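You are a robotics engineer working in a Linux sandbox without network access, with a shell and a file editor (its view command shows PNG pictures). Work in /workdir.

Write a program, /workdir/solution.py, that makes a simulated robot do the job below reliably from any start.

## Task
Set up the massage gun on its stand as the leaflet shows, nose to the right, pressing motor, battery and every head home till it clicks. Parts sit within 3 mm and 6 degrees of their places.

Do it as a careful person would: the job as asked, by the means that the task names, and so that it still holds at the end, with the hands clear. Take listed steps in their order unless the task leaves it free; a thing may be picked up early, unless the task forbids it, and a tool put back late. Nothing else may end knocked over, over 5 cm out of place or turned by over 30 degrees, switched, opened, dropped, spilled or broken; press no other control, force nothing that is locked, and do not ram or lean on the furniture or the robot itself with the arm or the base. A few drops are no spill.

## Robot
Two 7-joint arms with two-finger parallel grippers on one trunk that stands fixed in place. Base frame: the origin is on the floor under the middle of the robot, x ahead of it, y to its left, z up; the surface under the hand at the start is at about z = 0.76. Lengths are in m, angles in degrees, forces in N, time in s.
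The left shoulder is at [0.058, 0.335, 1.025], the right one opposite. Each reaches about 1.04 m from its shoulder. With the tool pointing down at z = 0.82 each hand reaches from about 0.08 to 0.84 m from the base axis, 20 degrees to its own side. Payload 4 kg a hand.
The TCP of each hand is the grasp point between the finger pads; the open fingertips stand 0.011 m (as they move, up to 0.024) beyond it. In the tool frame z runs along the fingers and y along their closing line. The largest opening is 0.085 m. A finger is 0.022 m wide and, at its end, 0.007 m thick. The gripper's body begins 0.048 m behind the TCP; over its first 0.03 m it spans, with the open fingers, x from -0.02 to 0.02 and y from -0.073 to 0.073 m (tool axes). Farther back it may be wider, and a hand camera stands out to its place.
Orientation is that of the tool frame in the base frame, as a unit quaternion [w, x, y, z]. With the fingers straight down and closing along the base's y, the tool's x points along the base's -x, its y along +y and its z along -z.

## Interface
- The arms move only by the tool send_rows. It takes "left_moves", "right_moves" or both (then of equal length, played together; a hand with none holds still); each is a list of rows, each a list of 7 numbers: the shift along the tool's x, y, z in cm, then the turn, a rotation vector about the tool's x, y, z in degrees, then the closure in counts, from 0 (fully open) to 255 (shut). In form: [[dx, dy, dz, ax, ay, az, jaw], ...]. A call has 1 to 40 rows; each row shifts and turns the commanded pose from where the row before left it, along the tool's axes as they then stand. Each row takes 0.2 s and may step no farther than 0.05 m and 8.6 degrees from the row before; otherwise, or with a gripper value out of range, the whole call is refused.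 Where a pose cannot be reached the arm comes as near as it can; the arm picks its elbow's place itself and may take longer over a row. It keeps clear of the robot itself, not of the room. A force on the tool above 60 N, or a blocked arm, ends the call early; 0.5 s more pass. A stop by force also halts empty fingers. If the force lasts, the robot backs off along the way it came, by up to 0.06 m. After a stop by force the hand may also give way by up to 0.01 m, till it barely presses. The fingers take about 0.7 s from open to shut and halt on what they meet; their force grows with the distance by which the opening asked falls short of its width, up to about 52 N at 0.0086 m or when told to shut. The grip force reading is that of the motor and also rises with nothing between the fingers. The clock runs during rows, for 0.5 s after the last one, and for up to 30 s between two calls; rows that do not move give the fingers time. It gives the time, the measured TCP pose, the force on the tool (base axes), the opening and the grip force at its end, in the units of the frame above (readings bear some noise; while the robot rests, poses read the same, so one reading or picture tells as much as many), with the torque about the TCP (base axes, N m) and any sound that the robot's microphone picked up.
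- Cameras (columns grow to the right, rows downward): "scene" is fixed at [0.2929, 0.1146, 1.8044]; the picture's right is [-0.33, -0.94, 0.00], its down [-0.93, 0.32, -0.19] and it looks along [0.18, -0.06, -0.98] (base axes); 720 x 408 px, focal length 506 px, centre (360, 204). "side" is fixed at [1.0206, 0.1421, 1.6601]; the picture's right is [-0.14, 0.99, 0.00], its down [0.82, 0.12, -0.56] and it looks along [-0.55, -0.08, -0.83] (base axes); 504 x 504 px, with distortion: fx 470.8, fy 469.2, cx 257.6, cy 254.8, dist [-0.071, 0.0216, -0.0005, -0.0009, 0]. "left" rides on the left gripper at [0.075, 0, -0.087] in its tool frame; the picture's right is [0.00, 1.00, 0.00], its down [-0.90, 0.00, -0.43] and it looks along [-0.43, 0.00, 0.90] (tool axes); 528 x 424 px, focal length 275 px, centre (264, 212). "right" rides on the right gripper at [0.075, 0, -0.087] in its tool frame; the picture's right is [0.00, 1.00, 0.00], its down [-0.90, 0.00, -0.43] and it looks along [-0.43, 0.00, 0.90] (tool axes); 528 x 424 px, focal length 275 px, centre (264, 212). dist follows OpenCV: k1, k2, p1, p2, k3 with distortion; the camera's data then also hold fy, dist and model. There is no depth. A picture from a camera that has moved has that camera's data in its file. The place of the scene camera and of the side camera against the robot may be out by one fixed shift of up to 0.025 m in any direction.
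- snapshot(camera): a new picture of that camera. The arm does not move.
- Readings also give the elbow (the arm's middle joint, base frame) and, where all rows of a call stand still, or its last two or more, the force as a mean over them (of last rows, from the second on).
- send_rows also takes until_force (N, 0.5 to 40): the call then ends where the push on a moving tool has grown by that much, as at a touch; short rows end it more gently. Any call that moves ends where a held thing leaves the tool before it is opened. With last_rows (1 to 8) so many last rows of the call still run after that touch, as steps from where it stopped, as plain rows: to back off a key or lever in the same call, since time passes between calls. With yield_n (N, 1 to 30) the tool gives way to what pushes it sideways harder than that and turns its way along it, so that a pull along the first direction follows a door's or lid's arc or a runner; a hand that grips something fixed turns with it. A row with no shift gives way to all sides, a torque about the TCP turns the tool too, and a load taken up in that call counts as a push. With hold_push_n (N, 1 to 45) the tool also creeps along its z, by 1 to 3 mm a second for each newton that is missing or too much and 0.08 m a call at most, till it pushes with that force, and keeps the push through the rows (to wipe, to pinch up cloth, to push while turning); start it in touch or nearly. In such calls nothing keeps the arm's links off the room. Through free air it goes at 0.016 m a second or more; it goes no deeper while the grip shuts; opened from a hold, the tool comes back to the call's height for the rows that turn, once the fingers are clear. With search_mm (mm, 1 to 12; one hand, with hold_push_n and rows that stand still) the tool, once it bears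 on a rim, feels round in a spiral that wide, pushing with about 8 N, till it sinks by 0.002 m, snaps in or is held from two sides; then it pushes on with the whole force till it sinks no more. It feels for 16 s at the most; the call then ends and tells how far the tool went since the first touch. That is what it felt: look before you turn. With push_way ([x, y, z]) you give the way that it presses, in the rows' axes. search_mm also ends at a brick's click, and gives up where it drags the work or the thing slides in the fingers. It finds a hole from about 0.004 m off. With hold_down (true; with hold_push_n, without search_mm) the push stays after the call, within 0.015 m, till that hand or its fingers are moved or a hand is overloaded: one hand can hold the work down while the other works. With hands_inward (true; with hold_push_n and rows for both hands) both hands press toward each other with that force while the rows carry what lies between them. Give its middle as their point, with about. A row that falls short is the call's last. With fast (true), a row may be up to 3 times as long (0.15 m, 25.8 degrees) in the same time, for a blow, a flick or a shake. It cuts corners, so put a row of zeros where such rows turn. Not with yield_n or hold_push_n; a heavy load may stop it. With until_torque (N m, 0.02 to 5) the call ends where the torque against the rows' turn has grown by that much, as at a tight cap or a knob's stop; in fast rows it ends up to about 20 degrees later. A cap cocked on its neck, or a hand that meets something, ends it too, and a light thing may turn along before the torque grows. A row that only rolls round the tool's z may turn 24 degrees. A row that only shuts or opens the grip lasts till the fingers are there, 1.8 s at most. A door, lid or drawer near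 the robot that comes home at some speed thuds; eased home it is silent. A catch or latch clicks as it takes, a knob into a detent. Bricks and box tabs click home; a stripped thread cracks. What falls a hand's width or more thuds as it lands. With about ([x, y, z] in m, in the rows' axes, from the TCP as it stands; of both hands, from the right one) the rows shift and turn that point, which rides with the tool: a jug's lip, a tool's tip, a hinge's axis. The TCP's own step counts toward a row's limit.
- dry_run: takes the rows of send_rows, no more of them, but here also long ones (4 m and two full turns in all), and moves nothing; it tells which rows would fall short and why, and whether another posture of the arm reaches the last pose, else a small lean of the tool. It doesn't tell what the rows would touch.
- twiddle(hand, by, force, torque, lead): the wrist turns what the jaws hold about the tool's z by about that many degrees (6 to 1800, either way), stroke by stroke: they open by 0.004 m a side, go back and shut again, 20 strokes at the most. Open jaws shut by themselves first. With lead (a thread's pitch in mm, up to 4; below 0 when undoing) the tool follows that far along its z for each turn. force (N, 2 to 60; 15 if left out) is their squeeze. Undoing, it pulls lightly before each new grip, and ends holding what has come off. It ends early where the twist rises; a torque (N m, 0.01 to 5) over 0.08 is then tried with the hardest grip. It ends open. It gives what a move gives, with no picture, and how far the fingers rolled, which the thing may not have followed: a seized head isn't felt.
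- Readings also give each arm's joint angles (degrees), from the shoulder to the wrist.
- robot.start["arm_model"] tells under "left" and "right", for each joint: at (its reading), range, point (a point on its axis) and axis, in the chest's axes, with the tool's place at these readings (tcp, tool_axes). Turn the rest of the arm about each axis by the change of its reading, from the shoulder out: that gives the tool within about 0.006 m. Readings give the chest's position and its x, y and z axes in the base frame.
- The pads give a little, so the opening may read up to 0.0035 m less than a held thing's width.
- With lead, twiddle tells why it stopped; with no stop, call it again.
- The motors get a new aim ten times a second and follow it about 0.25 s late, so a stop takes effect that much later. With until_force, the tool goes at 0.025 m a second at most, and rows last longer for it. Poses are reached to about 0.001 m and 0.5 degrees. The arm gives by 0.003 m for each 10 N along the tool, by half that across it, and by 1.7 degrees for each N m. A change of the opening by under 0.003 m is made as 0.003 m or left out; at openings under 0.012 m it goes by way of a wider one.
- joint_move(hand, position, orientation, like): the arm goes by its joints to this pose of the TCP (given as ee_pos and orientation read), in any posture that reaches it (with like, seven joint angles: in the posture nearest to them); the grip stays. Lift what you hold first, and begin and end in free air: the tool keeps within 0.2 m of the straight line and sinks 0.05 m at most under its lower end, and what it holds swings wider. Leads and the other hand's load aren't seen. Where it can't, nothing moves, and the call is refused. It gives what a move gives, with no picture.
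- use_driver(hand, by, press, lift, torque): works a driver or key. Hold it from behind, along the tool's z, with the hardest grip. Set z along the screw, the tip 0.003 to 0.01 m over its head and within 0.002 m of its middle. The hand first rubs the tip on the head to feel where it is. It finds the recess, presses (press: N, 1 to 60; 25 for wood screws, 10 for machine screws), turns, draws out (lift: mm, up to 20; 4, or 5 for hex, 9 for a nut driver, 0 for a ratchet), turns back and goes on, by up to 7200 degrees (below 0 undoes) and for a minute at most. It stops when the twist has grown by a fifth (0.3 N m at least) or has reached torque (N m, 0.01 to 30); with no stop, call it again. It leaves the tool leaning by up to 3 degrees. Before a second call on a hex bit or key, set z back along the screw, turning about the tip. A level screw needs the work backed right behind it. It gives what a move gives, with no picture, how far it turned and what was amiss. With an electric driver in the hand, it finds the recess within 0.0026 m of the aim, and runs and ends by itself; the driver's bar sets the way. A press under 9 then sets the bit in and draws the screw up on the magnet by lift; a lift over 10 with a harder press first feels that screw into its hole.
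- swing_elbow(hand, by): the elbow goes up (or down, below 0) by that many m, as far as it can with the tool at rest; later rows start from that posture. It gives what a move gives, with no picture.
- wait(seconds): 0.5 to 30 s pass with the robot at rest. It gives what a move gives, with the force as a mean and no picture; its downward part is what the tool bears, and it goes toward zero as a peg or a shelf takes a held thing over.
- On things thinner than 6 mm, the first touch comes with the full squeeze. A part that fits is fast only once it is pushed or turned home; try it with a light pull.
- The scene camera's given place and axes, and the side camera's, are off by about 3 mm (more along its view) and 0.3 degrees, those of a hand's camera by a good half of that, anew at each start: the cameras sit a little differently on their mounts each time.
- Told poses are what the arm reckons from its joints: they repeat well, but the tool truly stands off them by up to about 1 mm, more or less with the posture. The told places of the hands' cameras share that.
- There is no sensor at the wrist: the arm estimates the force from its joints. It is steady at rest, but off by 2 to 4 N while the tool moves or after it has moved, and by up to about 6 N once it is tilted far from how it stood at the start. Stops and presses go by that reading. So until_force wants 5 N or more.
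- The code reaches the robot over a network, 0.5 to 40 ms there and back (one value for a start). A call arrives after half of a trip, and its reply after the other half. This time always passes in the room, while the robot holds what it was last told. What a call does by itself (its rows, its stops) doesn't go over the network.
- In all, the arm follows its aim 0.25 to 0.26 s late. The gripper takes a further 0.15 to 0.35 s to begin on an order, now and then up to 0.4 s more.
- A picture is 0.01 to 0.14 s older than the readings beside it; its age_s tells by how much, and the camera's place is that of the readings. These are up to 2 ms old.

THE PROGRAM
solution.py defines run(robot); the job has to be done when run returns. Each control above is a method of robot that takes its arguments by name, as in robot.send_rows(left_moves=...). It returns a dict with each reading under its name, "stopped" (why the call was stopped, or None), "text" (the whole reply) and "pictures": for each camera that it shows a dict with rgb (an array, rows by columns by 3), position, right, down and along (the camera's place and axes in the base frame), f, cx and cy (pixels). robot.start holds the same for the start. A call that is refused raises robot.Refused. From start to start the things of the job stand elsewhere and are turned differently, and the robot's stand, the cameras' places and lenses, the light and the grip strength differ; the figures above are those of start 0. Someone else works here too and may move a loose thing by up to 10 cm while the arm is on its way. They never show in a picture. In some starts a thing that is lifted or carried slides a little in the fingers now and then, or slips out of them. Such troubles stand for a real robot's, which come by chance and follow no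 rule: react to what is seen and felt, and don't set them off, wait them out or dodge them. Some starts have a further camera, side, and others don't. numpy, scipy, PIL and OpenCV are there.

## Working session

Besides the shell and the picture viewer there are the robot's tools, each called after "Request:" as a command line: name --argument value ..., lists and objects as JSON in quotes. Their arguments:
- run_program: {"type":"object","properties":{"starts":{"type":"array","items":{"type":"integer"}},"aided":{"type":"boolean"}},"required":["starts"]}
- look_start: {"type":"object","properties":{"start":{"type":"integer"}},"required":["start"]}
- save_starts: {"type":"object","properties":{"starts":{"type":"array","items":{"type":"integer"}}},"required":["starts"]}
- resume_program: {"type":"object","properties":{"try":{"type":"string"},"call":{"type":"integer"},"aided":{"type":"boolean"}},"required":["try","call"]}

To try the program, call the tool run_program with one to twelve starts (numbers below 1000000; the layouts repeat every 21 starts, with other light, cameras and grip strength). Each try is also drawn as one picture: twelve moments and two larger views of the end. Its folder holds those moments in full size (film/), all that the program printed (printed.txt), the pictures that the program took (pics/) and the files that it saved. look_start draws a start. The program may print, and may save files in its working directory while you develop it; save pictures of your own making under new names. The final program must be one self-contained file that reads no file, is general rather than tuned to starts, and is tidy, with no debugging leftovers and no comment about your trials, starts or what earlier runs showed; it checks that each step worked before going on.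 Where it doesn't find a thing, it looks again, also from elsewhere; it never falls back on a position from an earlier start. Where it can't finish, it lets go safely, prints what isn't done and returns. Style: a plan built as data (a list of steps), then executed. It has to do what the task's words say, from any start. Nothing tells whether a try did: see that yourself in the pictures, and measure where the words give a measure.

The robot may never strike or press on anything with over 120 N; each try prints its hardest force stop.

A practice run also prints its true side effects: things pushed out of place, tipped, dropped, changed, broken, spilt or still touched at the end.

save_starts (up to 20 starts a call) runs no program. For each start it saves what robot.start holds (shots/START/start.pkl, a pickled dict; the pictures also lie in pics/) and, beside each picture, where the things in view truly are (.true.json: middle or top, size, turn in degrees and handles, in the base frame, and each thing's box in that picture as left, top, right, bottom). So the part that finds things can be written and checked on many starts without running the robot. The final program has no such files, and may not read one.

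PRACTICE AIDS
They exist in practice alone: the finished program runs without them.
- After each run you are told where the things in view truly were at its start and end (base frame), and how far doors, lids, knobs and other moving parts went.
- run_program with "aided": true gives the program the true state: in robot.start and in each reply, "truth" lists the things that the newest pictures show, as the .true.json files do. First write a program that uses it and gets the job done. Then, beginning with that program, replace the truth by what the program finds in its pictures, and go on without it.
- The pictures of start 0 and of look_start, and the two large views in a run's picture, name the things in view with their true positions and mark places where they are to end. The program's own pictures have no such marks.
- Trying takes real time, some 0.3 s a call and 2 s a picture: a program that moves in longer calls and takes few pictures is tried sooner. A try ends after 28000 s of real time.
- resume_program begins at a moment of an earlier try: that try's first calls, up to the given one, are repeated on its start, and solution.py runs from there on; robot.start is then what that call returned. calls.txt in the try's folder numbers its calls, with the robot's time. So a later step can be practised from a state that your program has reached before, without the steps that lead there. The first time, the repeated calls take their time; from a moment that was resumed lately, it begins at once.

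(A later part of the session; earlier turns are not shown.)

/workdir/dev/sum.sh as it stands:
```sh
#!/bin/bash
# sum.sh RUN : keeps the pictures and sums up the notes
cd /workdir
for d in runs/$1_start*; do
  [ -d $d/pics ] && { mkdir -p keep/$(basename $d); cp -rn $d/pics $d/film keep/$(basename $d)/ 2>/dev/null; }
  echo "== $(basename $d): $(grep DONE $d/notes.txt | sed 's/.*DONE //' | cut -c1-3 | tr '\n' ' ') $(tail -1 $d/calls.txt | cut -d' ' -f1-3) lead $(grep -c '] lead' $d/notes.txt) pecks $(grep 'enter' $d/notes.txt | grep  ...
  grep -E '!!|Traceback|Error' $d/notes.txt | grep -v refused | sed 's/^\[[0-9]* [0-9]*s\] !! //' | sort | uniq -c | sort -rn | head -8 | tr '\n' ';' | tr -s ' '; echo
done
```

Request:
run_program --starts '[2011,2016,2005,677059,3001,3002,3003,3004,3005,3006,3007,3008]' --aided true

```text
start 2011: the program ran to its end; ended at 1297 s after 895 calls; force stops 0; side effects: none; picture: runs/043_start2011/film.png
truly, at the start (base frame, m): gun stand middle [0.617, -0.02, 0.79], turned -90.0 degrees; gun handle middle [0.56, -0.24, 0.836], turned 95.0 degrees; gun motor middle [0.564, 0.239, 0.819], turned -90.0 degrees; spare battery middle [0.841, -0.365, 0.779], turned 156.0 degrees; flat head middle [0.642, -0.23, 0.808], turned 0.0 degrees; bullet head middle [0.642, -0.31, 0.817], turned 0.0 degrees; fork head middle [0.519, -0.334, 0.777], turned -174.0 degrees; wedge head middle [0.642, 0.27, 0.814], turned 0.0 degrees; thumb head middle [0.717, 0.19, 0.814], turned 0.0 degrees; cushion head middle [0.642, 0.19, 0.812], turned 0.0 degrees; ball head middle [0.717, 0.27, 0.818], turned 0.0 degrees; grey latch tongue middle [0.773, -0.174, 0.904], turned to 0.0 degrees (shut 0.0, open 20.0); A-marked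 box front latch middle [0.783, -0.174, 0.911], turned to 165.0 degrees (shut 0.0, open 165.0); drying board middle [0.642, -0.02, 0.779], turned -90.0 degrees
truly, at the end (base frame, m): gun stand middle [0.618, -0.02, 0.79], turned -90.0 degrees; gun handle middle [0.654, 0.02, 0.842], turned 147.0 degrees; gun motor middle [0.654, 0.017, 0.925], turned -90.0 degrees; spare battery middle [0.654, -0.125, 0.816], turned 67.0 degrees; flat head middle [0.584, 0.105, 0.816], turned 28.0 degrees; bullet head middle [0.584, 0.055, 0.825], turned 68.0 degrees; fork head middle [0.584, 0.005, 0.824], turned 90.0 degrees; wedge head middle [0.584, -0.045, 0.822], turned -90.0 degrees; thumb head middle [0.584, -0.095, 0.822], turned 88.0 degrees; cushion head middle [0.584, -0.145, 0.82], turned -29.0 degrees; ball head middle [0.655, -0.08, 0.932], turned 180.0 degrees; red gym shorts middle [0.652, 0.466, 0.79], its own corners (two of the hem, then the upper outer ends) [[0.608, 0.353, 0.785], [0.581, 0.468, 0.761], [0.728, 0.502, 0.762], [0.628, 0.332, 0.767]], the middle of its top edge [0.775, 0.431, 0.776], 19% lying open
truly, parts that move: grey latch tongue turns from 0 (shut) to 20 (open) degrees: 0 at the start, 0 to 0 on the way, 0 at the end; A-marked box front latch turns from 0 (shut) to 165 (open) degrees: 165 at the start, 165 to 165 on the way, 165 at the end; kitchen scale tare button slides from 0 (shut) to 2 (open) mm: -0 at the start, -0 to -0 on the way, -0 at the end; collar grip turns from 0 (shut) to 40 (open) degrees: -0 at the start, -0 to -0 on the way, -0 at the end; collar grip turns from 0 (shut) to 40 (open) degrees: -0 at the start, -0 to -0 on the way, -0 at the end; collar grip turns from 0 (shut) to 40 (open) degrees: -0 at the start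, -0 to -0 on the way, -0 at the end; collar grip turns from 0 (shut) to 40 (open) degrees: -0 at the start, -0 to -0 on the way, -0 at the end; collar grip turns from 0 (shut) to 40 (open) degrees: -0 at the start, -0 to -0 on the way, -0 at the end

start 2016: the program ran to its end; ended at 1392 s after 954 calls; force stops 0; side effects: none; picture: runs/043_start2016/film.png
truly, at the start (base frame, m): gun stand middle [0.551, 0.041, 0.79], turned -91.0 degrees; gun handle middle [0.496, -0.168, 0.836], turned -91.0 degrees; gun motor middle [0.502, 0.301, 0.819], turned -91.0 degrees; spare battery middle [0.652, -0.241, 0.793], turned 103.0 degrees; flat head middle [0.61, -0.186, 0.789], turned -60.0 degrees; bullet head middle [0.573, -0.249, 0.817], turned -1.0 degrees; fork head middle [0.529, -0.255, 0.785], turned -1.0 degrees; wedge head middle [0.58, 0.331, 0.814], turned -1.0 degrees; thumb head middle [0.654, 0.25, 0.814], turned -1.0 degrees; cushion head middle [0.579, 0.251, 0.812], turned -1.0 degrees; ball head middle [0.655, 0.33, 0.818], turned -1.0 degrees; grey latch tongue middle [0.723, -0.123, 0.904], turned to 0.0 degrees (shut 0.0, open 20.0); A-marked box front latch middle [0.733, -0.123, 0.911], turned to 165.0 degrees (shut 0.0, open 165.0); drying board middle [0.576, 0.041, 0.779], turned -91.0 degrees
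truly, at the end (base frame, m): gun stand middle [0.552, 0.041, 0.79], turned -91.0 degrees; gun handle middle [0.589, 0.08, 0.842], turned -57.0 degrees; gun motor middle [0.589, 0.077, 0.925], turned -90.0 degrees; spare battery middle [0.587, -0.064, 0.816], turned 70.0 degrees; flat head middle [0.52, 0.167, 0.816], turned -164.0 degrees; bullet head middle [0.519, 0.117, 0.825], turned 52.0 degrees; fork head middle [0.518, 0.067, 0.824], turned 90.0 degrees; wedge head middle [0.518, 0.017, 0.822], turned -91.0 degrees; thumb head middle [0.517, -0.033, 0.822], turned 89.0 degrees; cushion head middle [0.516, -0.083, 0.82], turned -43.0 degrees; ball head middle [0.588, -0.02, 0.932], turned 179.0 degrees; red gym shorts middle [0.602, 0.516, 0.79], its own corners (two of the hem, then the upper outer ends) [[0.558, 0.404, 0.785], [0.531, 0.518, 0.761], [0.678, 0.552, 0.762], [0.578, 0.382, 0.767]], the middle of its top edge [0.725, 0.482, 0.776], 19% lying open
truly, parts that move: grey latch tongue turns from 0 (shut) to 20 (open) degrees: 0 at the start, 0 to 0 on the way, 0 at the end; A-marked box front latch turns from 0 (shut) to 165 (open) degrees: 165 at the start, 165 to 165 on the way, 165 at the end; kitchen scale tare button slides from 0 (shut) to 2 (open) mm: -0 at the start, -0 to -0 on the way, -0 at the end; grey latch tongue turns from 0 (shut) to 20 (open) degrees: 0 at the start, 0 to 0 on the way, 0 at the end; grey latch tongue turns from 0 (shut) to 20 (open) degrees: 0 at the start, 0 to 0 on the way, 0 at the end

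start 2005: the program ran to its end; ended at 2657 s after 1698 calls; force stops 0; side effects: none; picture: runs/043_start2005/film.png
truly, at the start (base frame, m): gun stand middle [0.665, 0.087, 0.79], turned 106.0 degrees; gun handle middle [0.598, -0.117, 0.836], turned 10.0 degrees; gun motor middle [0.62, 0.336, 0.819], turned -90.0 degrees; spare battery middle [0.772, -0.206, 0.793], turned 85.0 degrees; flat head middle [0.732, -0.139, 0.789], turned -126.0 degrees; bullet head middle [0.654, -0.176, 0.786], turned 162.0 degrees; fork head middle [0.566, -0.213, 0.775], turned 158.0 degrees; wedge head middle [0.698, 0.366, 0.814], turned 0.0 degrees; thumb head middle [0.773, 0.286, 0.814], turned 0.0 degrees; cushion head middle [0.698, 0.286, 0.812], turned 0.0 degrees; ball head middle [0.773, 0.366, 0.818], turned 0.0 degrees; drying board middle [0.697, 0.076, 0.779], turned -90.0 degrees; grey latch tongue middle [0.823, -0.073, 0.904], turned to 0.0 degrees (shut 0.0, open 20.0); A-marked box front latch middle [0.833, -0.073, 0.911], turned to 165.0 degrees (shut 0.0, open 165.0); red gym shorts middle [0.702, 0.566, 0.79], its own corners (two of the hem, then the upper outer ends) [[0.658, 0.454, 0.785], [0.631, 0.568, 0.761], [0.778, 0.602, 0.762], [0.678, 0.432, 0.767]], the middle of its top edge [0.825, 0.532, 0.776], 19% lying open
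truly, at the end (base frame, m): gun stand middle [0.678, 0.087, 0.79], turned -95.0 degrees; gun handle middle [0.717, 0.124, 0.842], turned 25.0 degrees; gun motor middle [0.716, 0.121, 0.925], turned -95.0 degrees; spare battery middle [0.704, -0.021, 0.816], turned 10.0 degrees; flat head middle [0.656, 0.215, 0.816], turned -156.0 degrees; bullet head middle [0.651, 0.165, 0.825], turned 160.0 degrees; fork head middle [0.646, 0.115, 0.824], turned 85.0 degrees; wedge head middle [0.641, 0.065, 0.822], turned -95.0 degrees; thumb head middle [0.637, 0.016, 0.823], turned 84.0 degrees; cushion head middle [0.632, -0.035, 0.82], turned -19.0 degrees; ball head middle [0.72, -0.303, 0.754], turned -142.0 degrees; red gym shorts middle [0.702, 0.566, 0.79], its own corners (two of the hem, then the upper outer ends) [[0.658, 0.454, 0.785], [0.631, 0.568, 0.761], [0.778, 0.602, 0.762], [0.678, 0.432, 0.767]], the middle of its top edge [0.825, 0.532, 0.776], 19% lying open
truly, parts that move: grey latch tongue turns from 0 (shut) to 20 (open) degrees: 0 at the start, 0 to 0 on the way, 0 at the end; A-marked box front latch turns from 0 (shut) to 165 (open) degrees: 165 at the start, 165 to 165 on the way, 165 at the end; kitchen scale tare button slides from 0 (shut) to 2 (open) mm: -0 at the start, -0 to -0 on the way, -0 at the end; collar grip turns from 0 (shut) to 40 (open) degrees: -0 at the start, -0 to -0 on the way, -0 at the end; collar grip turns from 0 (shut) to 40 (open) degrees: -0 at the start, -0 to -0 on the way, -0 at the end; collar grip turns from 0 (shut) to 40 (open) degrees: -0 at the start, -0 to -0 on the way, -0 at the end; collar grip turns from 0 (shut) to 40 (open) degrees: -0 at the start, -0 to -0 on the way, -0 at the end; collar grip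 turns from 0 (shut) to 40 (open) degrees: -0 at the start, -0 to -0 on the way, -0 at the end
Not done: install the ball (the ball is nowhere to be seen).
Not done: check the set (out of place: ball).

start 677059: the program ran to its end; ended at 1360 s after 948 calls; force stops 0; side effects: none; picture: runs/043_start677059/film.png
truly, at the start (base frame, m): gun stand middle [0.666, -0.028, 0.79], turned -91.0 degrees; gun handle middle [0.61, -0.257, 0.836], turned -16.0 degrees; gun motor middle [0.617, 0.232, 0.819], turned -91.0 degrees; spare battery middle [0.747, -0.269, 0.793], turned -161.0 degrees; flat head middle [0.687, -0.238, 0.808], turned -1.0 degrees; bullet head middle [0.723, -0.329, 0.786], turned -100.0 degrees; fork head middle [0.557, -0.328, 0.771], turned 177.0 degrees; wedge head middle [0.695, 0.261, 0.814], turned -1.0 degrees; thumb head middle [0.769, 0.18, 0.814], turned -1.0 degrees; cushion head middle [0.694, 0.181, 0.812], turned -1.0 degrees; ball head middle [0.77, 0.26, 0.818], turned -1.0 degrees; grey latch tongue middle [0.823, -0.174, 0.904], turned to 0.0 degrees (shut 0.0, open 20.0); A-marked box front latch middle [0.833, -0.174, 0.911], turned to 165.0 degrees (shut 0.0, open 165.0); drying board middle [0.691, -0.028, 0.779], turned -91.0 degrees; red gym shorts middle [0.702, 0.466, 0.79], its own corners (two of the hem, then the upper outer ends) [[0.658, 0.353, 0.785], [0.631, 0.468, 0.761], [0.778, 0.502, 0.762], [0.678, 0.332, 0.767]], the middle of its top edge [0.825, 0.431, 0.776], 19% lying open
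truly, at the end (base frame, m): gun stand middle [0.666, -0.028, 0.79], turned -91.0 degrees; gun handle middle [0.703, 0.012, 0.842], turned -36.0 degrees; gun motor middle [0.703, 0.009, 0.925], turned -91.0 degrees; spare battery middle [0.7, -0.133, 0.816], turned -81.0 degrees; flat head middle [0.635, 0.098, 0.816], turned 32.0 degrees; bullet head middle [0.634, 0.048, 0.825], turned 174.0 degrees; fork head middle [0.633, -0.002, 0.824], turned -91.0 degrees; wedge head middle [0.632, -0.052, 0.822], turned -90.0 degrees; thumb head middle [0.631, -0.102, 0.822], turned 88.0 degrees; cushion head middle [0.63, -0.152, 0.821], turned -13.0 degrees; ball head middle [0.702, -0.089, 0.932], turned 179.0 degrees; red gym shorts middle [0.702, 0.466, 0.79], its own corners (two of the hem, then the upper outer ends) [[0.658, 0.353, 0.785], [0.631, 0.468, 0.761], [0.778, 0.502, 0.762], [0.678, 0.332, 0.767]], the middle of its top edge [0.825, 0.431, 0.776], 19% lying open
truly, parts that move: grey latch tongue turns from 0 (shut) to 20 (open) degrees: 0 at the start, 0 to 0 on the way, 0 at the end; A-marked box front latch turns from 0 (shut) to 165 (open) degrees: 165 at the start, 165 to 165 on the way, 165 at the end; kitchen scale tare button slides from 0 (shut) to 2 (open) mm: -0 at the start, -0 to -0 on the way, -0 at the end

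start 3001: the program ran to its end; ended at 1309 s after 920 calls; force stops 0; side effects: none; picture: runs/043_start3001/film.png
truly, at the start (base frame, m): gun stand middle [0.666, -0.028, 0.79], turned -91.0 degrees; gun handle middle [0.61, -0.257, 0.836], turned -16.0 degrees; gun motor middle [0.617, 0.232, 0.819], turned -91.0 degrees; spare battery middle [0.747, -0.269, 0.793], turned -161.0 degrees; flat head middle [0.687, -0.238, 0.808], turned -1.0 degrees; bullet head middle [0.723, -0.329, 0.786], turned -100.0 degrees; fork head middle [0.557, -0.327, 0.771], turned 177.0 degrees; wedge head middle [0.695, 0.262, 0.814], turned -1.0 degrees; thumb head middle [0.769, 0.18, 0.814], turned -1.0 degrees; cushion head middle [0.694, 0.182, 0.812], turned -1.0 degrees; ball head middle [0.77, 0.26, 0.818], turned -1.0 degrees
truly, at the end (base frame, m): gun stand middle [0.666, -0.028, 0.79], turned -91.0 degrees; gun handle middle [0.703, 0.012, 0.842], turned 29.0 degrees; gun motor middle [0.703, 0.009, 0.925], turned -90.0 degrees; spare battery middle [0.7, -0.133, 0.816], turned 164.0 degrees; flat head middle [0.634, 0.098, 0.816], turned 32.0 degrees; bullet head middle [0.634, 0.048, 0.825], turned 148.0 degrees; fork head middle [0.633, -0.002, 0.824], turned 89.0 degrees; wedge head middle [0.632, -0.052, 0.822], turned -90.0 degrees; thumb head middle [0.631, -0.102, 0.822], turned 86.0 degrees; cushion head middle [0.63, -0.152, 0.82], turned 17.0 degrees; ball head middle [0.702, -0.088, 0.932], turned 179.0 degrees; red gym shorts middle [0.702, 0.466, 0.79], its own corners (two of the hem, then the upper outer ends) [[0.658, 0.354, 0.785], [0.631, 0.468, 0.761], [0.778, 0.502, 0.762], [0.678, 0.332, 0.767]], the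 middle of its top edge [0.825, 0.432, 0.776], 19% lying open
truly, parts that move: kitchen scale tare button slides from 0 (shut) to 2 (open) mm: -0 at the start, -0 to -0 on the way, -0 at the end; grey latch tongue turns from 0 (shut) to 20 (open) degrees: 0 at the start, 0 to 0 on the way, 0 at the end; A-marked box front latch turns from 0 (shut) to 165 (open) degrees: 165 at the start, 165 to 165 on the way, 165 at the end; collar grip turns from 0 (shut) to 40 (open) degrees: -0 at the start, -0 to -0 on the way, -0 at the end

start 3002: the program ran to its end; ended at 1676 s after 1155 calls; force stops 0; side effects: none; picture: runs/043_start3002/film.png
truly, at the start (base frame, m): gun stand middle [0.664, -0.059, 0.79], turned -93.0 degrees; gun handle middle [0.608, -0.295, 0.836], turned -133.0 degrees; gun motor middle [0.622, 0.203, 0.819], turned -93.0 degrees; spare battery middle [0.766, -0.335, 0.793], turned 164.0 degrees; flat head middle [0.728, -0.262, 0.789], turned -31.0 degrees; bullet head middle [0.675, -0.349, 0.817], turned -3.0 degrees; fork head middle [0.609, -0.426, 0.771], turned 167.0 degrees; wedge head middle [0.702, 0.23, 0.814], turned -3.0 degrees; thumb head middle [0.773, 0.147, 0.814], turned -3.0 degrees; cushion head middle [0.698, 0.15, 0.812], turned -3.0 degrees; ball head middle [0.777, 0.226, 0.818], turned -3.0 degrees; red gym shorts middle [0.702, 0.416, 0.79], its own corners (two of the hem, then the upper outer ends) [[0.658, 0.304, 0.785], [0.631, 0.418, 0.761], [0.778, 0.452, 0.762], [0.678, 0.282, 0.767]], the middle of its top edge [0.825, 0.382, 0.776], 19% lying open; drying board middle [0.689, -0.06, 0.779], turned -93.0 degrees
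truly, at the end (base frame, m): gun stand middle [0.665, -0.058, 0.79], turned -93.0 degrees; gun handle middle [0.702, -0.02, 0.842], turned -81.0 degrees; gun motor middle [0.702, -0.023, 0.925], turned -92.0 degrees; spare battery middle [0.695, -0.165, 0.816], turned -178.0 degrees; flat head middle [0.637, 0.068, 0.816], turned -168.0 degrees; bullet head middle [0.634, 0.018, 0.825], turned 42.0 degrees; fork head middle [0.632, -0.032, 0.824], turned -92.0 degrees; wedge head middle [0.629, -0.082, 0.822], turned -92.0 degrees; thumb head middle [0.627, -0.132, 0.822], turned 88.0 degrees; cushion head middle [0.625, -0.181, 0.82], turned -3.0 degrees; ball head middle [0.699, -0.12, 0.932], turned 177.0 degrees; red gym shorts middle [0.702, 0.416, 0.79], its own corners (two of the hem, then the upper outer ends) [[0.658, 0.304, 0.785], [0.631, 0.418, 0.761], [0.778, 0.452, 0.762], [0.678, 0.282, 0.767]], the middle of its top edge [0.825, 0.382, 0.776], 19% lying open
truly, parts that move: kitchen scale tare button slides from 0 (shut) to 2 (open) mm: -0 at the start, -0 to -0 on the way, -0 at the end; grey latch tongue turns from 0 (shut) to 20 (open) degrees: 0 at the start, 0 to 0 on the way, 0 at the end; A-marked box front latch turns from 0 (shut) to 165 (open) degrees: 165 at the start, 165 to 165 on the way, 165 at the end; collar grip turns from 0 (shut) to 40 (open) degrees: -0 at the start, -0 to -0 on the way, -0 at the end

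start 3003: the program ran to its end; ended at 1631 s after 1099 calls; force stops 0; side effects: gun wedge on the floor; picture: runs/043_start3003/film.png
truly, at the start (base frame, m): gun stand middle [0.552, 0.041, 0.79], turned -91.0 degrees; gun handle middle [0.496, -0.168, 0.836], turned -91.0 degrees; gun motor middle [0.502, 0.301, 0.819], turned -91.0 degrees; spare battery middle [0.652, -0.242, 0.793], turned 103.0 degrees; flat head middle [0.61, -0.186, 0.789], turned -60.0 degrees; bullet head middle [0.573, -0.249, 0.817], turned -1.0 degrees; fork head middle [0.529, -0.255, 0.785], turned -1.0 degrees; wedge head middle [0.58, 0.331, 0.814], turned -1.0 degrees; thumb head middle [0.654, 0.25, 0.814], turned -1.0 degrees; cushion head middle [0.579, 0.251, 0.812], turned -1.0 degrees; ball head middle [0.655, 0.33, 0.818], turned -1.0 degrees; grey latch tongue middle [0.723, -0.124, 0.904], turned to 0.0 degrees (shut 0.0, open 20.0); A-marked box front latch middle [0.733, -0.124, 0.911], turned to 165.0 degrees (shut 0.0, open 165.0); drying board middle [0.576, 0.041, 0.779], turned -91.0 degrees; red gym shorts middle [0.602, 0.516, 0.79], its own corners (two of the hem, then the upper outer ends) [[0.558, 0.403, 0.785], [0.531, 0.518, 0.761], [0.678, 0.552, 0.762], [0.578, 0.382, 0.767]], the middle of its top edge [0.725, 0.481, 0.776], 19% lying open; A-marked box middle [0.873, -0.124, 0.848], turned 0.0 degrees
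truly, at the end (base frame, m): gun stand middle [0.552, 0.041, 0.79], turned -91.0 degrees; gun handle middle [0.589, 0.081, 0.842], turned -74.0 degrees; gun motor middle [0.589, 0.078, 0.925], turned -91.0 degrees; spare battery middle [0.586, -0.064, 0.816], turned 67.0 degrees; flat head middle [0.52, 0.167, 0.816], turned -141.0 degrees; bullet head middle [0.519, 0.117, 0.825], turned 60.0 degrees; fork head middle [0.518, 0.067, 0.824], turned 90.0 degrees; wedge head middle [0.605, 0.294, 0.012], turned -120.0 degrees; thumb head middle [0.517, -0.033, 0.822], turned -91.0 degrees; cushion head middle [0.516, -0.083, 0.82], turned -48.0 degrees; ball head middle [0.587, -0.019, 0.932], turned 179.0 degrees; red gym shorts middle [0.602, 0.516, 0.79], its own corners (two of the hem, then the upper outer ends) [[0.558, 0.403, 0.785], [0.531, 0.518, 0.761], [0.678, 0.552, 0.762], [0.578, 0.382, 0.767]], the middle of its top edge [0.725, 0.481, 0.776], 19% lying open
truly, parts that move: grey latch tongue turns from 0 (shut) to 20 (open) degrees: 0 at the start, 0 to 0 on the way, 0 at the end; A-marked box front latch turns from 0 (shut) to 165 (open) degrees: 165 at the start, 165 to 165 on the way, 165 at the end; kitchen scale tare button slides from 0 (shut) to 2 (open) mm: -0 at the start, -0 to -0 on the way, -0 at the end; collar grip turns from 0 (shut) to 40 (open) degrees: -0 at the start, -0 to -0 on the way, -0 at the end
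Not done: install the wedge (the wedge is nowhere to be seen).
Not done: check the set (out of place: wedge).

start 3004: the program ran to its end; ended at 1323 s after 941 calls; force stops 0; side effects: none; picture: runs/043_start3004/film.png
truly, at the start (base frame, m): gun stand middle [0.608, -0.027, 0.79], turned -89.0 degrees; gun handle middle [0.709, -0.334, 0.836], turned 80.0 degrees; gun motor middle [0.549, 0.23, 0.819], turned -89.0 degrees; spare battery middle [0.776, -0.328, 0.786], turned -32.0 degrees; flat head middle [0.6, -0.225, 0.788], turned -117.0 degrees; bullet head middle [0.64, -0.317, 0.817], turned 1.0 degrees; fork head middle [0.519, -0.254, 0.782], turned -79.0 degrees; wedge head middle [0.626, 0.263, 0.814], turned 1.0 degrees; thumb head middle [0.703, 0.185, 0.814], turned 1.0 degrees; cushion head middle [0.628, 0.183, 0.812], turned 1.0 degrees; ball head middle [0.701, 0.265, 0.818], turned 1.0 degrees; grey latch tongue middle [0.773, -0.173, 0.904], turned to 0.0 degrees (shut 0.0, open 20.0); A-marked box front latch middle [0.783, -0.173, 0.911], turned to 165.0 degrees (shut 0.0, open 165.0); drying board middle [0.633, -0.027, 0.779], turned -89.0 degrees
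truly, at the end (base frame, m): gun stand middle [0.609, -0.027, 0.79], turned -89.0 degrees; gun handle middle [0.644, 0.014, 0.842], turned 131.0 degrees; gun motor middle [0.645, 0.011, 0.925], turned -88.0 degrees; spare battery middle [0.648, -0.131, 0.816], turned -101.0 degrees; flat head middle [0.572, 0.097, 0.816], turned -161.0 degrees; bullet head middle [0.573, 0.047, 0.825], turned 42.0 degrees; fork head middle [0.574, -0.003, 0.824], turned 92.0 degrees; wedge head middle [0.576, -0.053, 0.822], turned -88.0 degrees; thumb head middle [0.577, -0.103, 0.822], turned 92.0 degrees; cushion head middle [0.578, -0.153, 0.82], turned 16.0 degrees; ball head middle [0.647, -0.087, 0.932], turned 179.0 degrees; red gym shorts middle [0.652, 0.466, 0.79], its own corners (two of the hem, then the upper outer ends) [[0.608, 0.354, 0.785], [0.581, 0.468, 0.761], [0.728, 0.502, 0.762], [0.628, 0.332, 0.767]], the middle of its top edge [0.775, 0.432, 0.776], 19% lying open
truly, parts that move: grey latch tongue turns from 0 (shut) to 20 (open) degrees: 0 at the start, 0 to 0 on the way, 0 at the end; A-marked box front latch turns from 0 (shut) to 165 (open) degrees: 165 at the start, 165 to 165 on the way, 165 at the end; kitchen scale tare button slides from 0 (shut) to 2 (open) mm: -0 at the start, -0 to -0 on the way, -0 at the end; A-marked box rear latch turns from 0 (shut) to 165 (open) degrees: 165 at the start, 165 to 165 on the way, 165 at the end; grey latch tongue turns from 0 (shut) to 20 (open) degrees: 0 at the start, 0 to 0 on the way, 0 at the end; grey latch tongue turns from 0 (shut) to 20 (open) degrees: 0 at the start, 0 to 0 on the way, 0 at the end; collar grip turns from 0 (shut) to 40 (open) degrees: -0 at the start, -0 to -0 on the way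, -0 at the end

start 3005: the program ran to its end; ended at 1472 s after 1013 calls; force stops 0; side effects: none; picture: runs/043_start3005/film.png
truly, at the start (base frame, m): gun stand middle [0.556, -0.028, 0.79], turned -98.0 degrees; gun handle middle [0.519, -0.224, 0.836], turned -89.0 degrees; gun motor middle [0.513, 0.245, 0.819], turned -89.0 degrees; spare battery middle [0.686, -0.334, 0.793], turned -119.0 degrees; flat head middle [0.597, -0.223, 0.808], turned 1.0 degrees; bullet head middle [0.598, -0.303, 0.817], turned 1.0 degrees; fork head middle [0.474, -0.335, 0.777], turned -179.0 degrees; wedge head middle [0.59, 0.277, 0.814], turned 1.0 degrees; thumb head middle [0.666, 0.198, 0.814], turned 1.0 degrees; cushion head middle [0.591, 0.197, 0.812], turned 1.0 degrees; ball head middle [0.665, 0.278, 0.818], turned 1.0 degrees; grey latch tongue middle [0.723, -0.174, 0.904], turned to 0.0 degrees (shut 0.0, open 20.0); A-marked box front latch middle [0.733, -0.174, 0.911], turned to 165.0 degrees (shut 0.0, open 165.0); drying board middle [0.594, -0.013, 0.779], turned -89.0 degrees; red gym shorts middle [0.602, 0.466, 0.79], its own corners (two of the hem, then the upper outer ends) [[0.558, 0.353, 0.785], [0.531, 0.468, 0.761], [0.678, 0.502, 0.762], [0.578, 0.332, 0.767]], the middle of its top edge [0.725, 0.431, 0.776], 19% lying open; massage gun leaflet middle [0.852, 0.177, 0.893], turned -87.0 degrees
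truly, at the end (base frame, m): gun stand middle [0.57, -0.014, 0.79], turned -93.0 degrees; gun handle middle [0.609, 0.024, 0.842], turned -48.0 degrees; gun motor middle [0.609, 0.021, 0.925], turned -93.0 degrees; spare battery middle [0.6, -0.121, 0.816], turned -53.0 degrees; flat head middle [0.544, 0.114, 0.816], turned 28.0 degrees; bullet head middle [0.541, 0.063, 0.825], turned 60.0 degrees; fork head middle [0.538, 0.013, 0.824], turned 87.0 degrees; wedge head middle [0.535, -0.036, 0.822], turned -93.0 degrees; thumb head middle [0.532, -0.086, 0.822], turned 87.0 degrees; cushion head middle [0.529, -0.137, 0.82], turned -39.0 degrees; ball head middle [0.604, -0.077, 0.932], turned 177.0 degrees; red gym shorts middle [0.602, 0.466, 0.79], its own corners (two of the hem, then the upper outer ends) [[0.558, 0.353, 0.785], [0.531, 0.468, 0.761], [0.678, 0.502, 0.762], [0.578, 0.332, 0.767]], the middle of its top edge [0.725, 0.431, 0.776], 19% lying open
truly, parts that move: grey latch tongue turns from 0 (shut) to 20 (open) degrees: 0 at the start, 0 to 0 on the way, 0 at the end; A-marked box front latch turns from 0 (shut) to 165 (open) degrees: 165 at the start, 165 to 165 on the way, 165 at the end; kitchen scale tare button slides from 0 (shut) to 2 (open) mm: -0 at the start, -0 to -0 on the way, -0 at the end; grey latch tongue turns from 0 (shut) to 20 (open) degrees: 0 at the start, 0 to 0 on the way, 0 at the end; grey latch tongue turns from 0 (shut) to 20 (open) degrees: 0 at the start, 0 to 0 on the way, 0 at the end

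start 3006: the program ran to its end; ended at 1299 s after 901 calls; force stops 0; side effects: none; picture: runs/043_start3006/film.png
truly, at the start (base frame, m): gun stand middle [0.618, -0.117, 0.79], turned -90.0 degrees; gun handle middle [0.544, -0.325, 0.836], turned 0.0 degrees; gun motor middle [0.564, 0.142, 0.819], turned -90.0 degrees; spare battery middle [0.717, -0.379, 0.793], turned 135.0 degrees; flat head middle [0.593, -0.355, 0.788], turned -143.0 degrees; bullet head middle [0.696, -0.527, 0.772], turned -84.0 degrees; fork head middle [0.522, -0.445, 0.777], turned 29.0 degrees; wedge head middle [0.641, 0.173, 0.814], turned 0.0 degrees; thumb head middle [0.717, 0.094, 0.814], turned 0.0 degrees; cushion head middle [0.642, 0.093, 0.812], turned 0.0 degrees; ball head middle [0.716, 0.174, 0.818], turned 0.0 degrees; grey latch tongue middle [0.773, -0.274, 0.904], turned to 0.0 degrees (shut 0.0, open 20.0); red gym shorts middle [0.652, 0.366, 0.79], its own corners (two of the hem, then the upper outer ends) [[0.608, 0.253, 0.785], [0.581, 0.368, 0.761], [0.728, 0.402, 0.762], [0.628, 0.232, 0.767]], the middle of its top edge [0.775, 0.331, 0.776], 19% lying open; A-marked box front latch middle [0.783, -0.274, 0.911], turned to 165.0 degrees (shut 0.0, open 165.0)
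truly, at the end (base frame, m): gun stand middle [0.619, -0.117, 0.79], turned -90.0 degrees; gun handle middle [0.655, -0.077, 0.842], turned 17.0 degrees; gun motor middle [0.655, -0.08, 0.925], turned -90.0 degrees; spare battery middle [0.656, -0.222, 0.816], turned 96.0 degrees; flat head middle [0.584, 0.008, 0.816], turned 179.0 degrees; bullet head middle [0.585, -0.042, 0.825], turned -166.0 degrees; fork head middle [0.585, -0.092, 0.824], turned 90.0 degrees; wedge head middle [0.585, -0.142, 0.822], turned -90.0 degrees; thumb head middle [0.585, -0.192, 0.822], turned 93.0 degrees; cushion head middle [0.586, -0.242, 0.82], turned 0.0 degrees; ball head middle [0.656, -0.177, 0.932], turned 180.0 degrees; red gym shorts middle [0.652, 0.366, 0.79], its own corners (two of the hem, then the upper outer ends) [[0.608, 0.253, 0.785], [0.581, 0.368, 0.761], [0.728, 0.402, 0.762], [0.628, 0.232, 0.767]], the middle of its top edge [0.775, 0.331, 0.776], 19% lying open
truly, parts that move: grey latch tongue turns from 0 (shut) to 20 (open) degrees: 0 at the start, 0 to 0 on the way, 0 at the end; A-marked box front latch turns from 0 (shut) to 165 (open) degrees: 165 at the start, 165 to 165 on the way, 165 at the end; kitchen scale tare button slides from 0 (shut) to 2 (open) mm: -0 at the start, -0 to -0 on the way, -0 at the end; grey latch tongue turns from 0 (shut) to 20 (open) degrees: 0 at the start, 0 to 0 on the way, 0 at the end; grey latch tongue turns from 0 (shut) to 20 (open) degrees: 0 at the start, 0 to 0 on the way, 0 at the end

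start 3007: the program ran to its end; ended at 1441 s after 992 calls; force stops 0; side effects: none; picture: runs/043_start3007/film.png
truly, at the start (base frame, m): gun stand middle [0.61, -0.052, 0.79], turned -88.0 degrees; gun handle middle [0.544, -0.278, 0.836], turned -92.0 degrees; gun motor middle [0.546, 0.205, 0.819], turned -88.0 degrees; spare battery middle [0.874, -0.32, 0.779], turned -170.0 degrees; flat head middle [0.644, -0.261, 0.808], turned 2.0 degrees; bullet head middle [0.7, -0.272, 0.786], turned 48.0 degrees; fork head middle [0.567, -0.344, 0.815], turned 2.0 degrees; wedge head middle [0.623, 0.239, 0.814], turned 2.0 degrees; thumb head middle [0.701, 0.162, 0.814], turned 2.0 degrees; cushion head middle [0.626, 0.159, 0.812], turned 2.0 degrees; ball head middle [0.697, 0.242, 0.818], turned 2.0 degrees; grey latch tongue middle [0.77, -0.204, 0.904], turned to 0.0 degrees (shut 0.0, open 20.0); A-marked box front latch middle [0.779, -0.203, 0.911], turned to 165.0 degrees (shut 0.0, open 165.0); drying board middle [0.635, -0.051, 0.779], turned -88.0 degrees; red gym shorts middle [0.652, 0.466, 0.79], its own corners (two of the hem, then the upper outer ends) [[0.608, 0.353, 0.785], [0.581, 0.468, 0.761], [0.728, 0.502, 0.762], [0.628, 0.332, 0.767]], the middle of its top edge [0.775, 0.431, 0.776], 19% lying open
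truly, at the end (base frame, m): gun stand middle [0.61, -0.052, 0.79], turned -88.0 degrees; gun handle middle [0.645, -0.01, 0.842], turned -54.0 degrees; gun motor middle [0.645, -0.013, 0.925], turned -87.0 degrees; spare battery middle [0.651, -0.155, 0.816], turned 111.0 degrees; flat head middle [0.571, 0.073, 0.816], turned 76.0 degrees; bullet head middle [0.574, 0.022, 0.826], turned 143.0 degrees; fork head middle [0.575, -0.028, 0.824], turned 92.0 degrees; wedge head middle [0.578, -0.078, 0.822], turned -87.0 degrees; thumb head middle [0.58, -0.128, 0.822], turned 93.0 degrees; cushion head middle [0.582, -0.178, 0.82], turned 16.0 degrees; ball head middle [0.65, -0.11, 0.932], turned -178.0 degrees; red gym shorts middle [0.652, 0.466, 0.79], its own corners (two of the hem, then the upper outer ends) [[0.608, 0.353, 0.785], [0.581, 0.468, 0.761], [0.728, 0.502, 0.762], [0.628, 0.332, 0.767]], the middle of its top edge [0.775, 0.431, 0.776], 19% lying open
truly, parts that move: grey latch tongue turns from 0 (shut) to 20 (open) degrees: 0 at the start, 0 to 0 on the way, 0 at the end; A-marked box front latch turns from 0 (shut) to 165 (open) degrees: 165 at the start, 165 to 165 on the way, 165 at the end; kitchen scale tare button slides from 0 (shut) to 2 (open) mm: -0 at the start, -0 to -0 on the way, -0 at the end; collar grip turns from 0 (shut) to 40 (open) degrees: -0 at the start, -0 to -0 on the way, -0 at the end; collar grip turns from 0 (shut) to 40 (open) degrees: -0 at the start, -0 to -0 on the way, -0 at the end; collar grip turns from 0 (shut) to 40 (open) degrees: -0 at the start, -0 to -0 on the way, -0 at the end; collar grip turns from 0 (shut) to 40 (open) degrees: -0 at the start, -0 to -0 on the way, -0 at the end

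start 3008: the program ran to its end; ended at 1361 s after 928 calls; force stops 0; side effects: none; picture: runs/043_start3008/film.png
truly, at the start (base frame, m): gun stand middle [0.62, -0.015, 0.79], turned -90.0 degrees; gun handle middle [0.545, -0.211, 0.836], turned 39.0 degrees; gun motor middle [0.567, 0.244, 0.819], turned -90.0 degrees; spare battery middle [0.737, -0.273, 0.793], turned 88.0 degrees; flat head middle [0.686, -0.205, 0.789], turned 100.0 degrees; bullet head middle [0.645, -0.305, 0.817], turned 0.0 degrees; fork head middle [0.521, -0.286, 0.778], turned -21.0 degrees; wedge head middle [0.645, 0.275, 0.814], turned 0.0 degrees; thumb head middle [0.72, 0.195, 0.814], turned 0.0 degrees; cushion head middle [0.645, 0.195, 0.812], turned 0.0 degrees; ball head middle [0.72, 0.275, 0.818], turned 0.0 degrees; drying board middle [0.645, -0.015, 0.779], turned -90.0 degrees; red gym shorts middle [0.652, 0.466, 0.79], its own corners (two of the hem, then the upper outer ends) [[0.608, 0.354, 0.785], [0.581, 0.468, 0.761], [0.728, 0.502, 0.762], [0.628, 0.332, 0.767]], the middle of its top edge [0.775, 0.432, 0.776], 19% lying open; grey latch tongue middle [0.773, -0.173, 0.904], turned to 0.0 degrees (shut 0.0, open 20.0); A-marked box front latch middle [0.783, -0.173, 0.911], turned to 165.0 degrees (shut 0.0, open 165.0); massage gun leaflet middle [0.903, 0.215, 0.893], turned -94.0 degrees
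truly, at the end (base frame, m): gun stand middle [0.621, -0.015, 0.79], turned -90.0 degrees; gun handle middle [0.657, 0.025, 0.842], turned 61.0 degrees; gun motor middle [0.657, 0.022, 0.925], turned -89.0 degrees; spare battery middle [0.656, -0.12, 0.816], turned -76.0 degrees; flat head middle [0.587, 0.11, 0.816], turned 57.0 degrees; bullet head middle [0.587, 0.06, 0.825], turned 56.0 degrees; fork head middle [0.587, 0.01, 0.824], turned 90.0 degrees; wedge head middle [0.586, -0.04, 0.822], turned -90.0 degrees; thumb head middle [0.586, -0.09, 0.822], turned 89.0 degrees; cushion head middle [0.587, -0.14, 0.82], turned -5.0 degrees; ball head middle [0.659, -0.075, 0.932], turned 180.0 degrees; red gym shorts middle [0.652, 0.466, 0.79], its own corners (two of the hem, then the upper outer ends) [[0.608, 0.354, 0.785], [0.581, 0.468, 0.761], [0.728, 0.502, 0.762], [0.628, 0.332, 0.767]], the middle of its top edge [0.775, 0.432, 0.776], 19% lying open
truly, parts that move: grey latch tongue turns from 0 (shut) to 20 (open) degrees: 0 at the start, 0 to 0 on the way, 0 at the end; A-marked box front latch turns from 0 (shut) to 165 (open) degrees: 165 at the start, 165 to 165 on the way, 165 at the end; kitchen scale tare button slides from 0 (shut) to 2 (open) mm: -0 at the start, -0 to -0 on the way, -0 at the end; collar grip turns from 0 (shut) to 40 (open) degrees: -0 at the start, -0 to -0 on the way, -0 at the end; collar grip turns from 0 (shut) to 40 (open) degrees: -0 at the start, -0 to -0 on the way, -0 at the end; collar grip turns from 0 (shut) to 40 (open) degrees: -0 at the start, -0 to -0 on the way, -0 at the end
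```

```bash
cd /workdir; bash dev/sum.sh 043 | sed 's/[0-9]* it took too many moves;//' | grep -v '^ *$' | cut -c1-250; echo; grep -n -A26 'install DONE motor' runs/043_start2005/notes.txt | cut -c1-200; echo; grep -n -A16 'install DONE fork' runs/043_start3003/notes.txt | cut -c1-200
```

```text
== 043_start2005: bat han mot for wed thu cus bul fla  1698 2656.7 s lead 0 pecks 0
  6 the ball is nowhere to be seen; 1 there is no way to the ball; 1 the right arm was stopped on its way; 1 the left arm was stopped on its way; 1 the handle has slipped out of the fingers; 1 the fingers missed the ball; 1 out of place: ball;
== 043_start2011: bat han mot bal for wed thu cus bul fla  895 1296.8 s lead 0 pecks 0
== 043_start2016: bat han mot bal for wed thu cus bul fla  954 1392.3 s lead 0 pecks 0
  1 the ball doesn't go home;
== 043_start3001: bat han mot bal for wed thu cus bul fla  920 1309.4 s lead 0 pecks 0
  1 the cushion has slid in the fingers;
== 043_start3002: bat han mot bal for wed thu cus bul fla  1155 1676.1 s lead 0 pecks 5
  3 the flat doesn't find its way in; 1 the flat has slipped out of the fingers;
== 043_start3003: bat han mot bal for thu cus bul fla  1099 1631.0 s lead 0 pecks 1
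  6 the wedge is nowhere to be seen; 1 the left arm was stopped on its way; 1 out of place: wedge;
== 043_start3004: bat han mot bal for wed thu cus bul fla  941 1323.4 s lead 0 pecks 0
  1 the ball doesn't go home;
== 043_start3005: bat han mot bal for wed thu cus bul fla  1013 1472.5 s lead 0 pecks 0
  1 there is no way to the motor; 1 the motor has slipped out of the fingers;
== 043_start3006: bat han mot bal for wed thu cus bul fla  901 1299.0 s lead 0 pecks 1
  1 the ball doesn't go home;
== 043_start3007: bat han mot bal for wed thu cus bul fla  992 1441.0 s lead 0 pecks 0
  1 the ball doesn't go home;
== 043_start3008: bat han mot bal for wed thu cus bul fla  928 1361.3 s lead 0 pecks 2
== 043_start677059: bat han mot bal for wed thu cus bul fla  948 1360.4 s lead 0 pecks 2
  1 the right arm was stopped on its way;

66:[486 803s] install DONE motor
67-[486 803s] !! it took too many moves
68-[499 820s] locate ball q0.72 err[-0.5 -0.9 0.2] t0/0
69-[499 820s] locate wedge q0.80 err[-0.5 -0.7 0.1] t0/0
70-[499 820s] locate thumb q0.83 err[-1.0 -0.6 1.1] t0/0
71-[499 820s] locate cushion q0.89 err[-1.0 -0.4 -0.1] t0/0
72-[499 820s] next_move ball DETOUR l2.7 p15 z44 w46+20
73-[511 840s] grasp ball w45.2/46 err[0.5 0.1 -0.0] t0/0
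74-[532 870s]    * joint_move  stopped (left hand): the held thing left the tool; the commanded pose is now the measured one
75-[532 871s] !! the left arm was stopped on its way
76-[551 896s] locate ball q0.00 err[-44.0 59.1 8.9] t91/180
77-[585 944s] locate ball q0.06 err[-203.3 -199.2 27.6] t61/180
78-[594 960s] locate ball q0.03 err[-354.4 -216.0 43.2] t2/180
79-[594 960s] !! the ball is nowhere to be seen
80-[606 979s] locate ball q0.00 err[-356.6 -188.8 35.3] t69/180
81-[613 990s] locate ball q0.18 err[-348.4 -123.3 36.1] t122/180
82-[621 1002s] locate ball q0.03 err[-373.7 -53.7 48.5] t31/180
83-[654 1048s] locate ball q0.14 err[-348.5 262.3 36.1] t53/180
84-[662 1065s] locate ball q0.15 err[-370.0 235.4 41.6] t47/180
85-[669 1076s] locate ball q0.08 err[-322.7 301.2 27.8] t63/180
86-[669 1076s] !! the ball is nowhere to be seen
87-[676 1087s] locate ball q0.14 err[-336.2 207.6 51.3] t10/180
88-[689 1105s] locate ball q0.12 err[-325.0 431.9 24.9] t65/180
89-[696 1116s] locate ball q0.09 err[-250.5 450.1 28.2] t72/180
90-[705 1130s] locate ball q0.21 err[-305.0 369.1 28.5] t71/180
91-[743 1184s] locate ball q0.01 err[81.2 -87.4 28.3] t74/180
92-[755 1208s] locate ball q0.02 err[72.8 -81.4 29.2] t73/180

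80:[426 662s] install DONE fork
81-[446 688s] verify fork:0.7mm 1.3deg
82-[446 688s] heading_error fork 1.1 true 181 tilt 1
83-[446 688s] !! it took too many moves
84-[456 701s] locate wedge q0.74 err[0.6 -0.4 0.1] t0/0
85-[456 701s] locate thumb q0.73 err[0.5 -0.3 0.1] t0/0
86-[456 701s] locate cushion q0.60 err[0.4 -0.1 -0.2] t0/0
87-[456 701s] next_move wedge direct l2.5 p30 z54 w34+20
88-[463 712s] grasp wedge w33.9/34 err[0.6 -0.3 0.1] t0/0
89-[472 725s]    * joint_move  stopped (left hand): the held thing left the tool; the commanded pose is now the measured one
90-[472 726s] !! the left arm was stopped on its way
91-[473 726s]    * wait   heard: thud
92-[487 744s] locate wedge q-0.74 err[-202.8 -118.3 784.7] t1/98
93-[517 788s] locate wedge q0.00 err[355.0 51.1 762.3] t103/98
94-[517 788s] !! the wedge is nowhere to be seen
95-[536 819s] locate wedge q-1.00 err[52.6 33.2 801.3] t0/98
96-[569 866s] locate wedge q0.00 err[340.0 46.1 762.3] t103/98
```

```bash
cd /workdir; cat dev/drops.py; cat dev/off.py
```

```text
# drops.py RUN... : outcome of each practice drop
import sys,glob,re,pickle,numpy as np
rows=[]
for r in sys.argv[1:]:
  for d in sorted(glob.glob(f'/workdir/runs/{r}_start*')):
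    N=open(d+'/notes.txt').read();P=open(d+'/printed.txt').read();L=pickle.load(open(d+'/log.pkl','rb'));B=L['worlds'][-1]['world']['board']
    TN={'battery':'spare battery','handle':'gun handle','motor':'gun motor'}
    for m in re.finditer(r'DROP (\w+) (\w+) (\S+) (\S+) (\S+) -> (\S+) (\S+) (\S+)',N):
        n=m[1];t=L['truth'][TN.get(n,n+' head')];e=(np.linalg.inv(B)@[*t['centre'],1])[:3]*1000
        bad=re.search(f'install the {n} \\((.*)\\)',P)
        rows.append((int(m[4]),f"{d.split('start')[1]} {n:8}{m[2]:6} u{m[3]:>5} v{m[4]:>5} h{m[5]:>4} -> {m[6]:>5}{m[7]:>5}{m[8]:>5}  "+(f"FAIL {e.round()} {bad[1][:22]}" if bad else 'ok')))
for _,s in sorted(rows): print(s)
# offline helpers: loads the modules, logs and draws overlays
import sys,pickle,glob,time;sys.path[:0]=['/workdir','/workdir/dev']
for _f in sorted(glob.glob('/workdir/src/[a-z]_*.py')): exec(compile(open(_f).read(),_f,'exec'))
np.set_printoptions(precision=2,suppress=True,linewidth=200)
TN={'battery':'spare battery','handle':'gun handle','motor':'gun motor','stand':'gun stand','board':'drying board','box':'A-marked box','leaflet':'massage gun leaflet',**{n:n+' head' for n in list(HEADS)+['ball']}}
def solids_of(n): return SCENERY[n][0] if n in SCENERY else part_solids(n)
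def rundir(r):
    return r if '/' in str(r) else sorted(glob.glob(f'/workdir/runs/010_start{r}'))[-1] if isinstance(r,int) else '/workdir/runs/'+r
def load(r,calibrated=False):
    d=rundir(r);L=pickle.load(open(d+'/log.pkl','rb'))
    class R: start=L['start']
    rig=Rig(R);V=[]
    if calibrated:
        for h,(m,g) in L['worlds'][-1]['lenses'].items(): rig.lenses[h].mount,rig.lenses[h].gains=m,g
    files=sorted((f for f in glob.glob(d+'/pics/*.png') or glob.glob(d.replace('/runs/','/keep/')+'/pics/*.png') if not f.split('/')[-1].startswith('000')),key=lambda f:int(f.split('/')[-1].split('_')[0]))
    files=files if len(files)==len(L['log']) else [None]*len(L['log'])
    for l,f in zip(L['log'],files):
        if l['side']=='scene': continue
        rig.now=l['now'];pic=dict(l['pic'],rgb=cv2.imread(f)[:,:,::-1] if f else np.zeros((424,528,3),np.uint8))
        v=View(pic,rig.lenses[l['side']],rig.in_sight(l['side']));v.tag=l['tag'];v.side=l['side'];v.l=l;V.append(v)
    rig.now=L['start']
    return rig,V,L
def setworld(rig,w):
    rig.world.clear()
    for n,p in w['world'].items():
        if n.startswith('heap'):
            if 'heaps' in w: rig.world[n]=Body(n,[Solid(w['heaps'][n]*1000)],p)
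        elif n in TN: rig.world[n]=Body(n,solids_of(n),p)
def err(b,T):
    t=T.get(TN.get(b.name))
    if t is None: return ''
    c=moved(b.pose,[0.003,0,0.033]) if b.name=='motor' else b.centre()
    return f"err{(c-t['centre'])*1000} tilt{angle_between(b.pose[:3,2],Z):.1f}/{t['tilt']}"
def draw(view,bodies,others=(),centre=None,half=70,zoom=4,reach=0.002,gam=0.7):
    c=view.project(bodies[0].centre() if centre is None else centre).round().astype(int)
    M=np.array([[zoom,0,(half-c[0])*zoom],[0,zoom,(half-c[1])*zoom]],float)
    im=cv2.warpAffine((view.rgb[:,:,::-1]**gam*255).astype(np.uint8),M,(int(2*half*zoom),)*2,flags=cv2.INTER_CUBIC)
    for b in bodies:
        e=find_edges(b,view,[o for o in list(others)+list(bodies) if o is not b],reach)
        px=view.project(e.points)
        for p,n,o,w in zip(px,e.normals,e.offsets,e.weights):
            cv2.circle(im,tuple((M@[*p,1]).round().astype(int).tolist()),1,(255,0,255),-1)
            if w>0.15: cv2.circle(im,tuple((M@[*(p+n*o),1]).round().astype(int).tolist()),1,(0,255,0),-1)
    return im
def sheet(ims,cols,name='a'):
    ims=list(ims)+[np.zeros_like(ims[0])]*(-len(ims)%cols)
    cv2.imwrite(f'/workdir/v/{name}.png',np.vstack([np.hstack(ims[i:i+cols]) for i in range(0,len(ims),cols)]))
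def yaw(P): return np.degrees(np.arctan2(P[1,0],P[0,0]))
class Kin:
    """kinematic stand-in: joint_move only"""
    class Refused(Exception): pass
    def __init__(s,rig,pic=None): s.rig=rig;s.moves=[];s.pic=pic
    def joint_move(s,hand,position,orientation,like):
        n=dict(s.rig.now);s.moves.append((hand,np.abs(np.array(like)-n[hand+'_joint angles']).max().round()))
        n.update({hand+'_joint angles':like,hand+'_ee_pos':position,hand+'_orientation':orientation,'stopped':None,'text':''});return n
    def wait(s,seconds): return dict(s.rig.now,text='')
    def snapshot(s,camera):
        T=s.rig.tool(camera)@CAMERA_MOUNT
        return {'pictures':{camera:dict(rgb=np.zeros((424,528,3),np.uint8),f=275,cx=264,cy=212,position=T[:3,3],right=T[:3,0],down=T[:3,1],along=T[:3,2])}}
def at_view(rig,v,L):
    rig.now=v.l['now'];setworld(rig,dict(v.l,heaps=L['worlds'][0]['heaps']));rig.loads={h:Body(n,solids_of(n),p) for h,(n,p) in v.l['loads'].items()}
    rig.aims={h:rig.tool(h) for h in SIDES};v.robot_parts=rig.in_sight(v.side);rig.robot=Kin(rig)
def job_at(rig):
    j=Job.__new__(Job);j.rig=rig;j.world=rig.world;j.eyes=Eyes(rig);j.failed_grips=[];j.doubted={};j.outdated=False;j.homed=set();j.offers=0;return j

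def at_world(rig,w):
    rig.now=w['now'];setworld(rig,w);rig.loads={h:Body(n,solids_of(n),p) for h,(n,p) in w.get('loads',{}).items()}
    rig.aims={h:rig.tool(h) for h in SIDES};rig.robot=Kin(rig)
```

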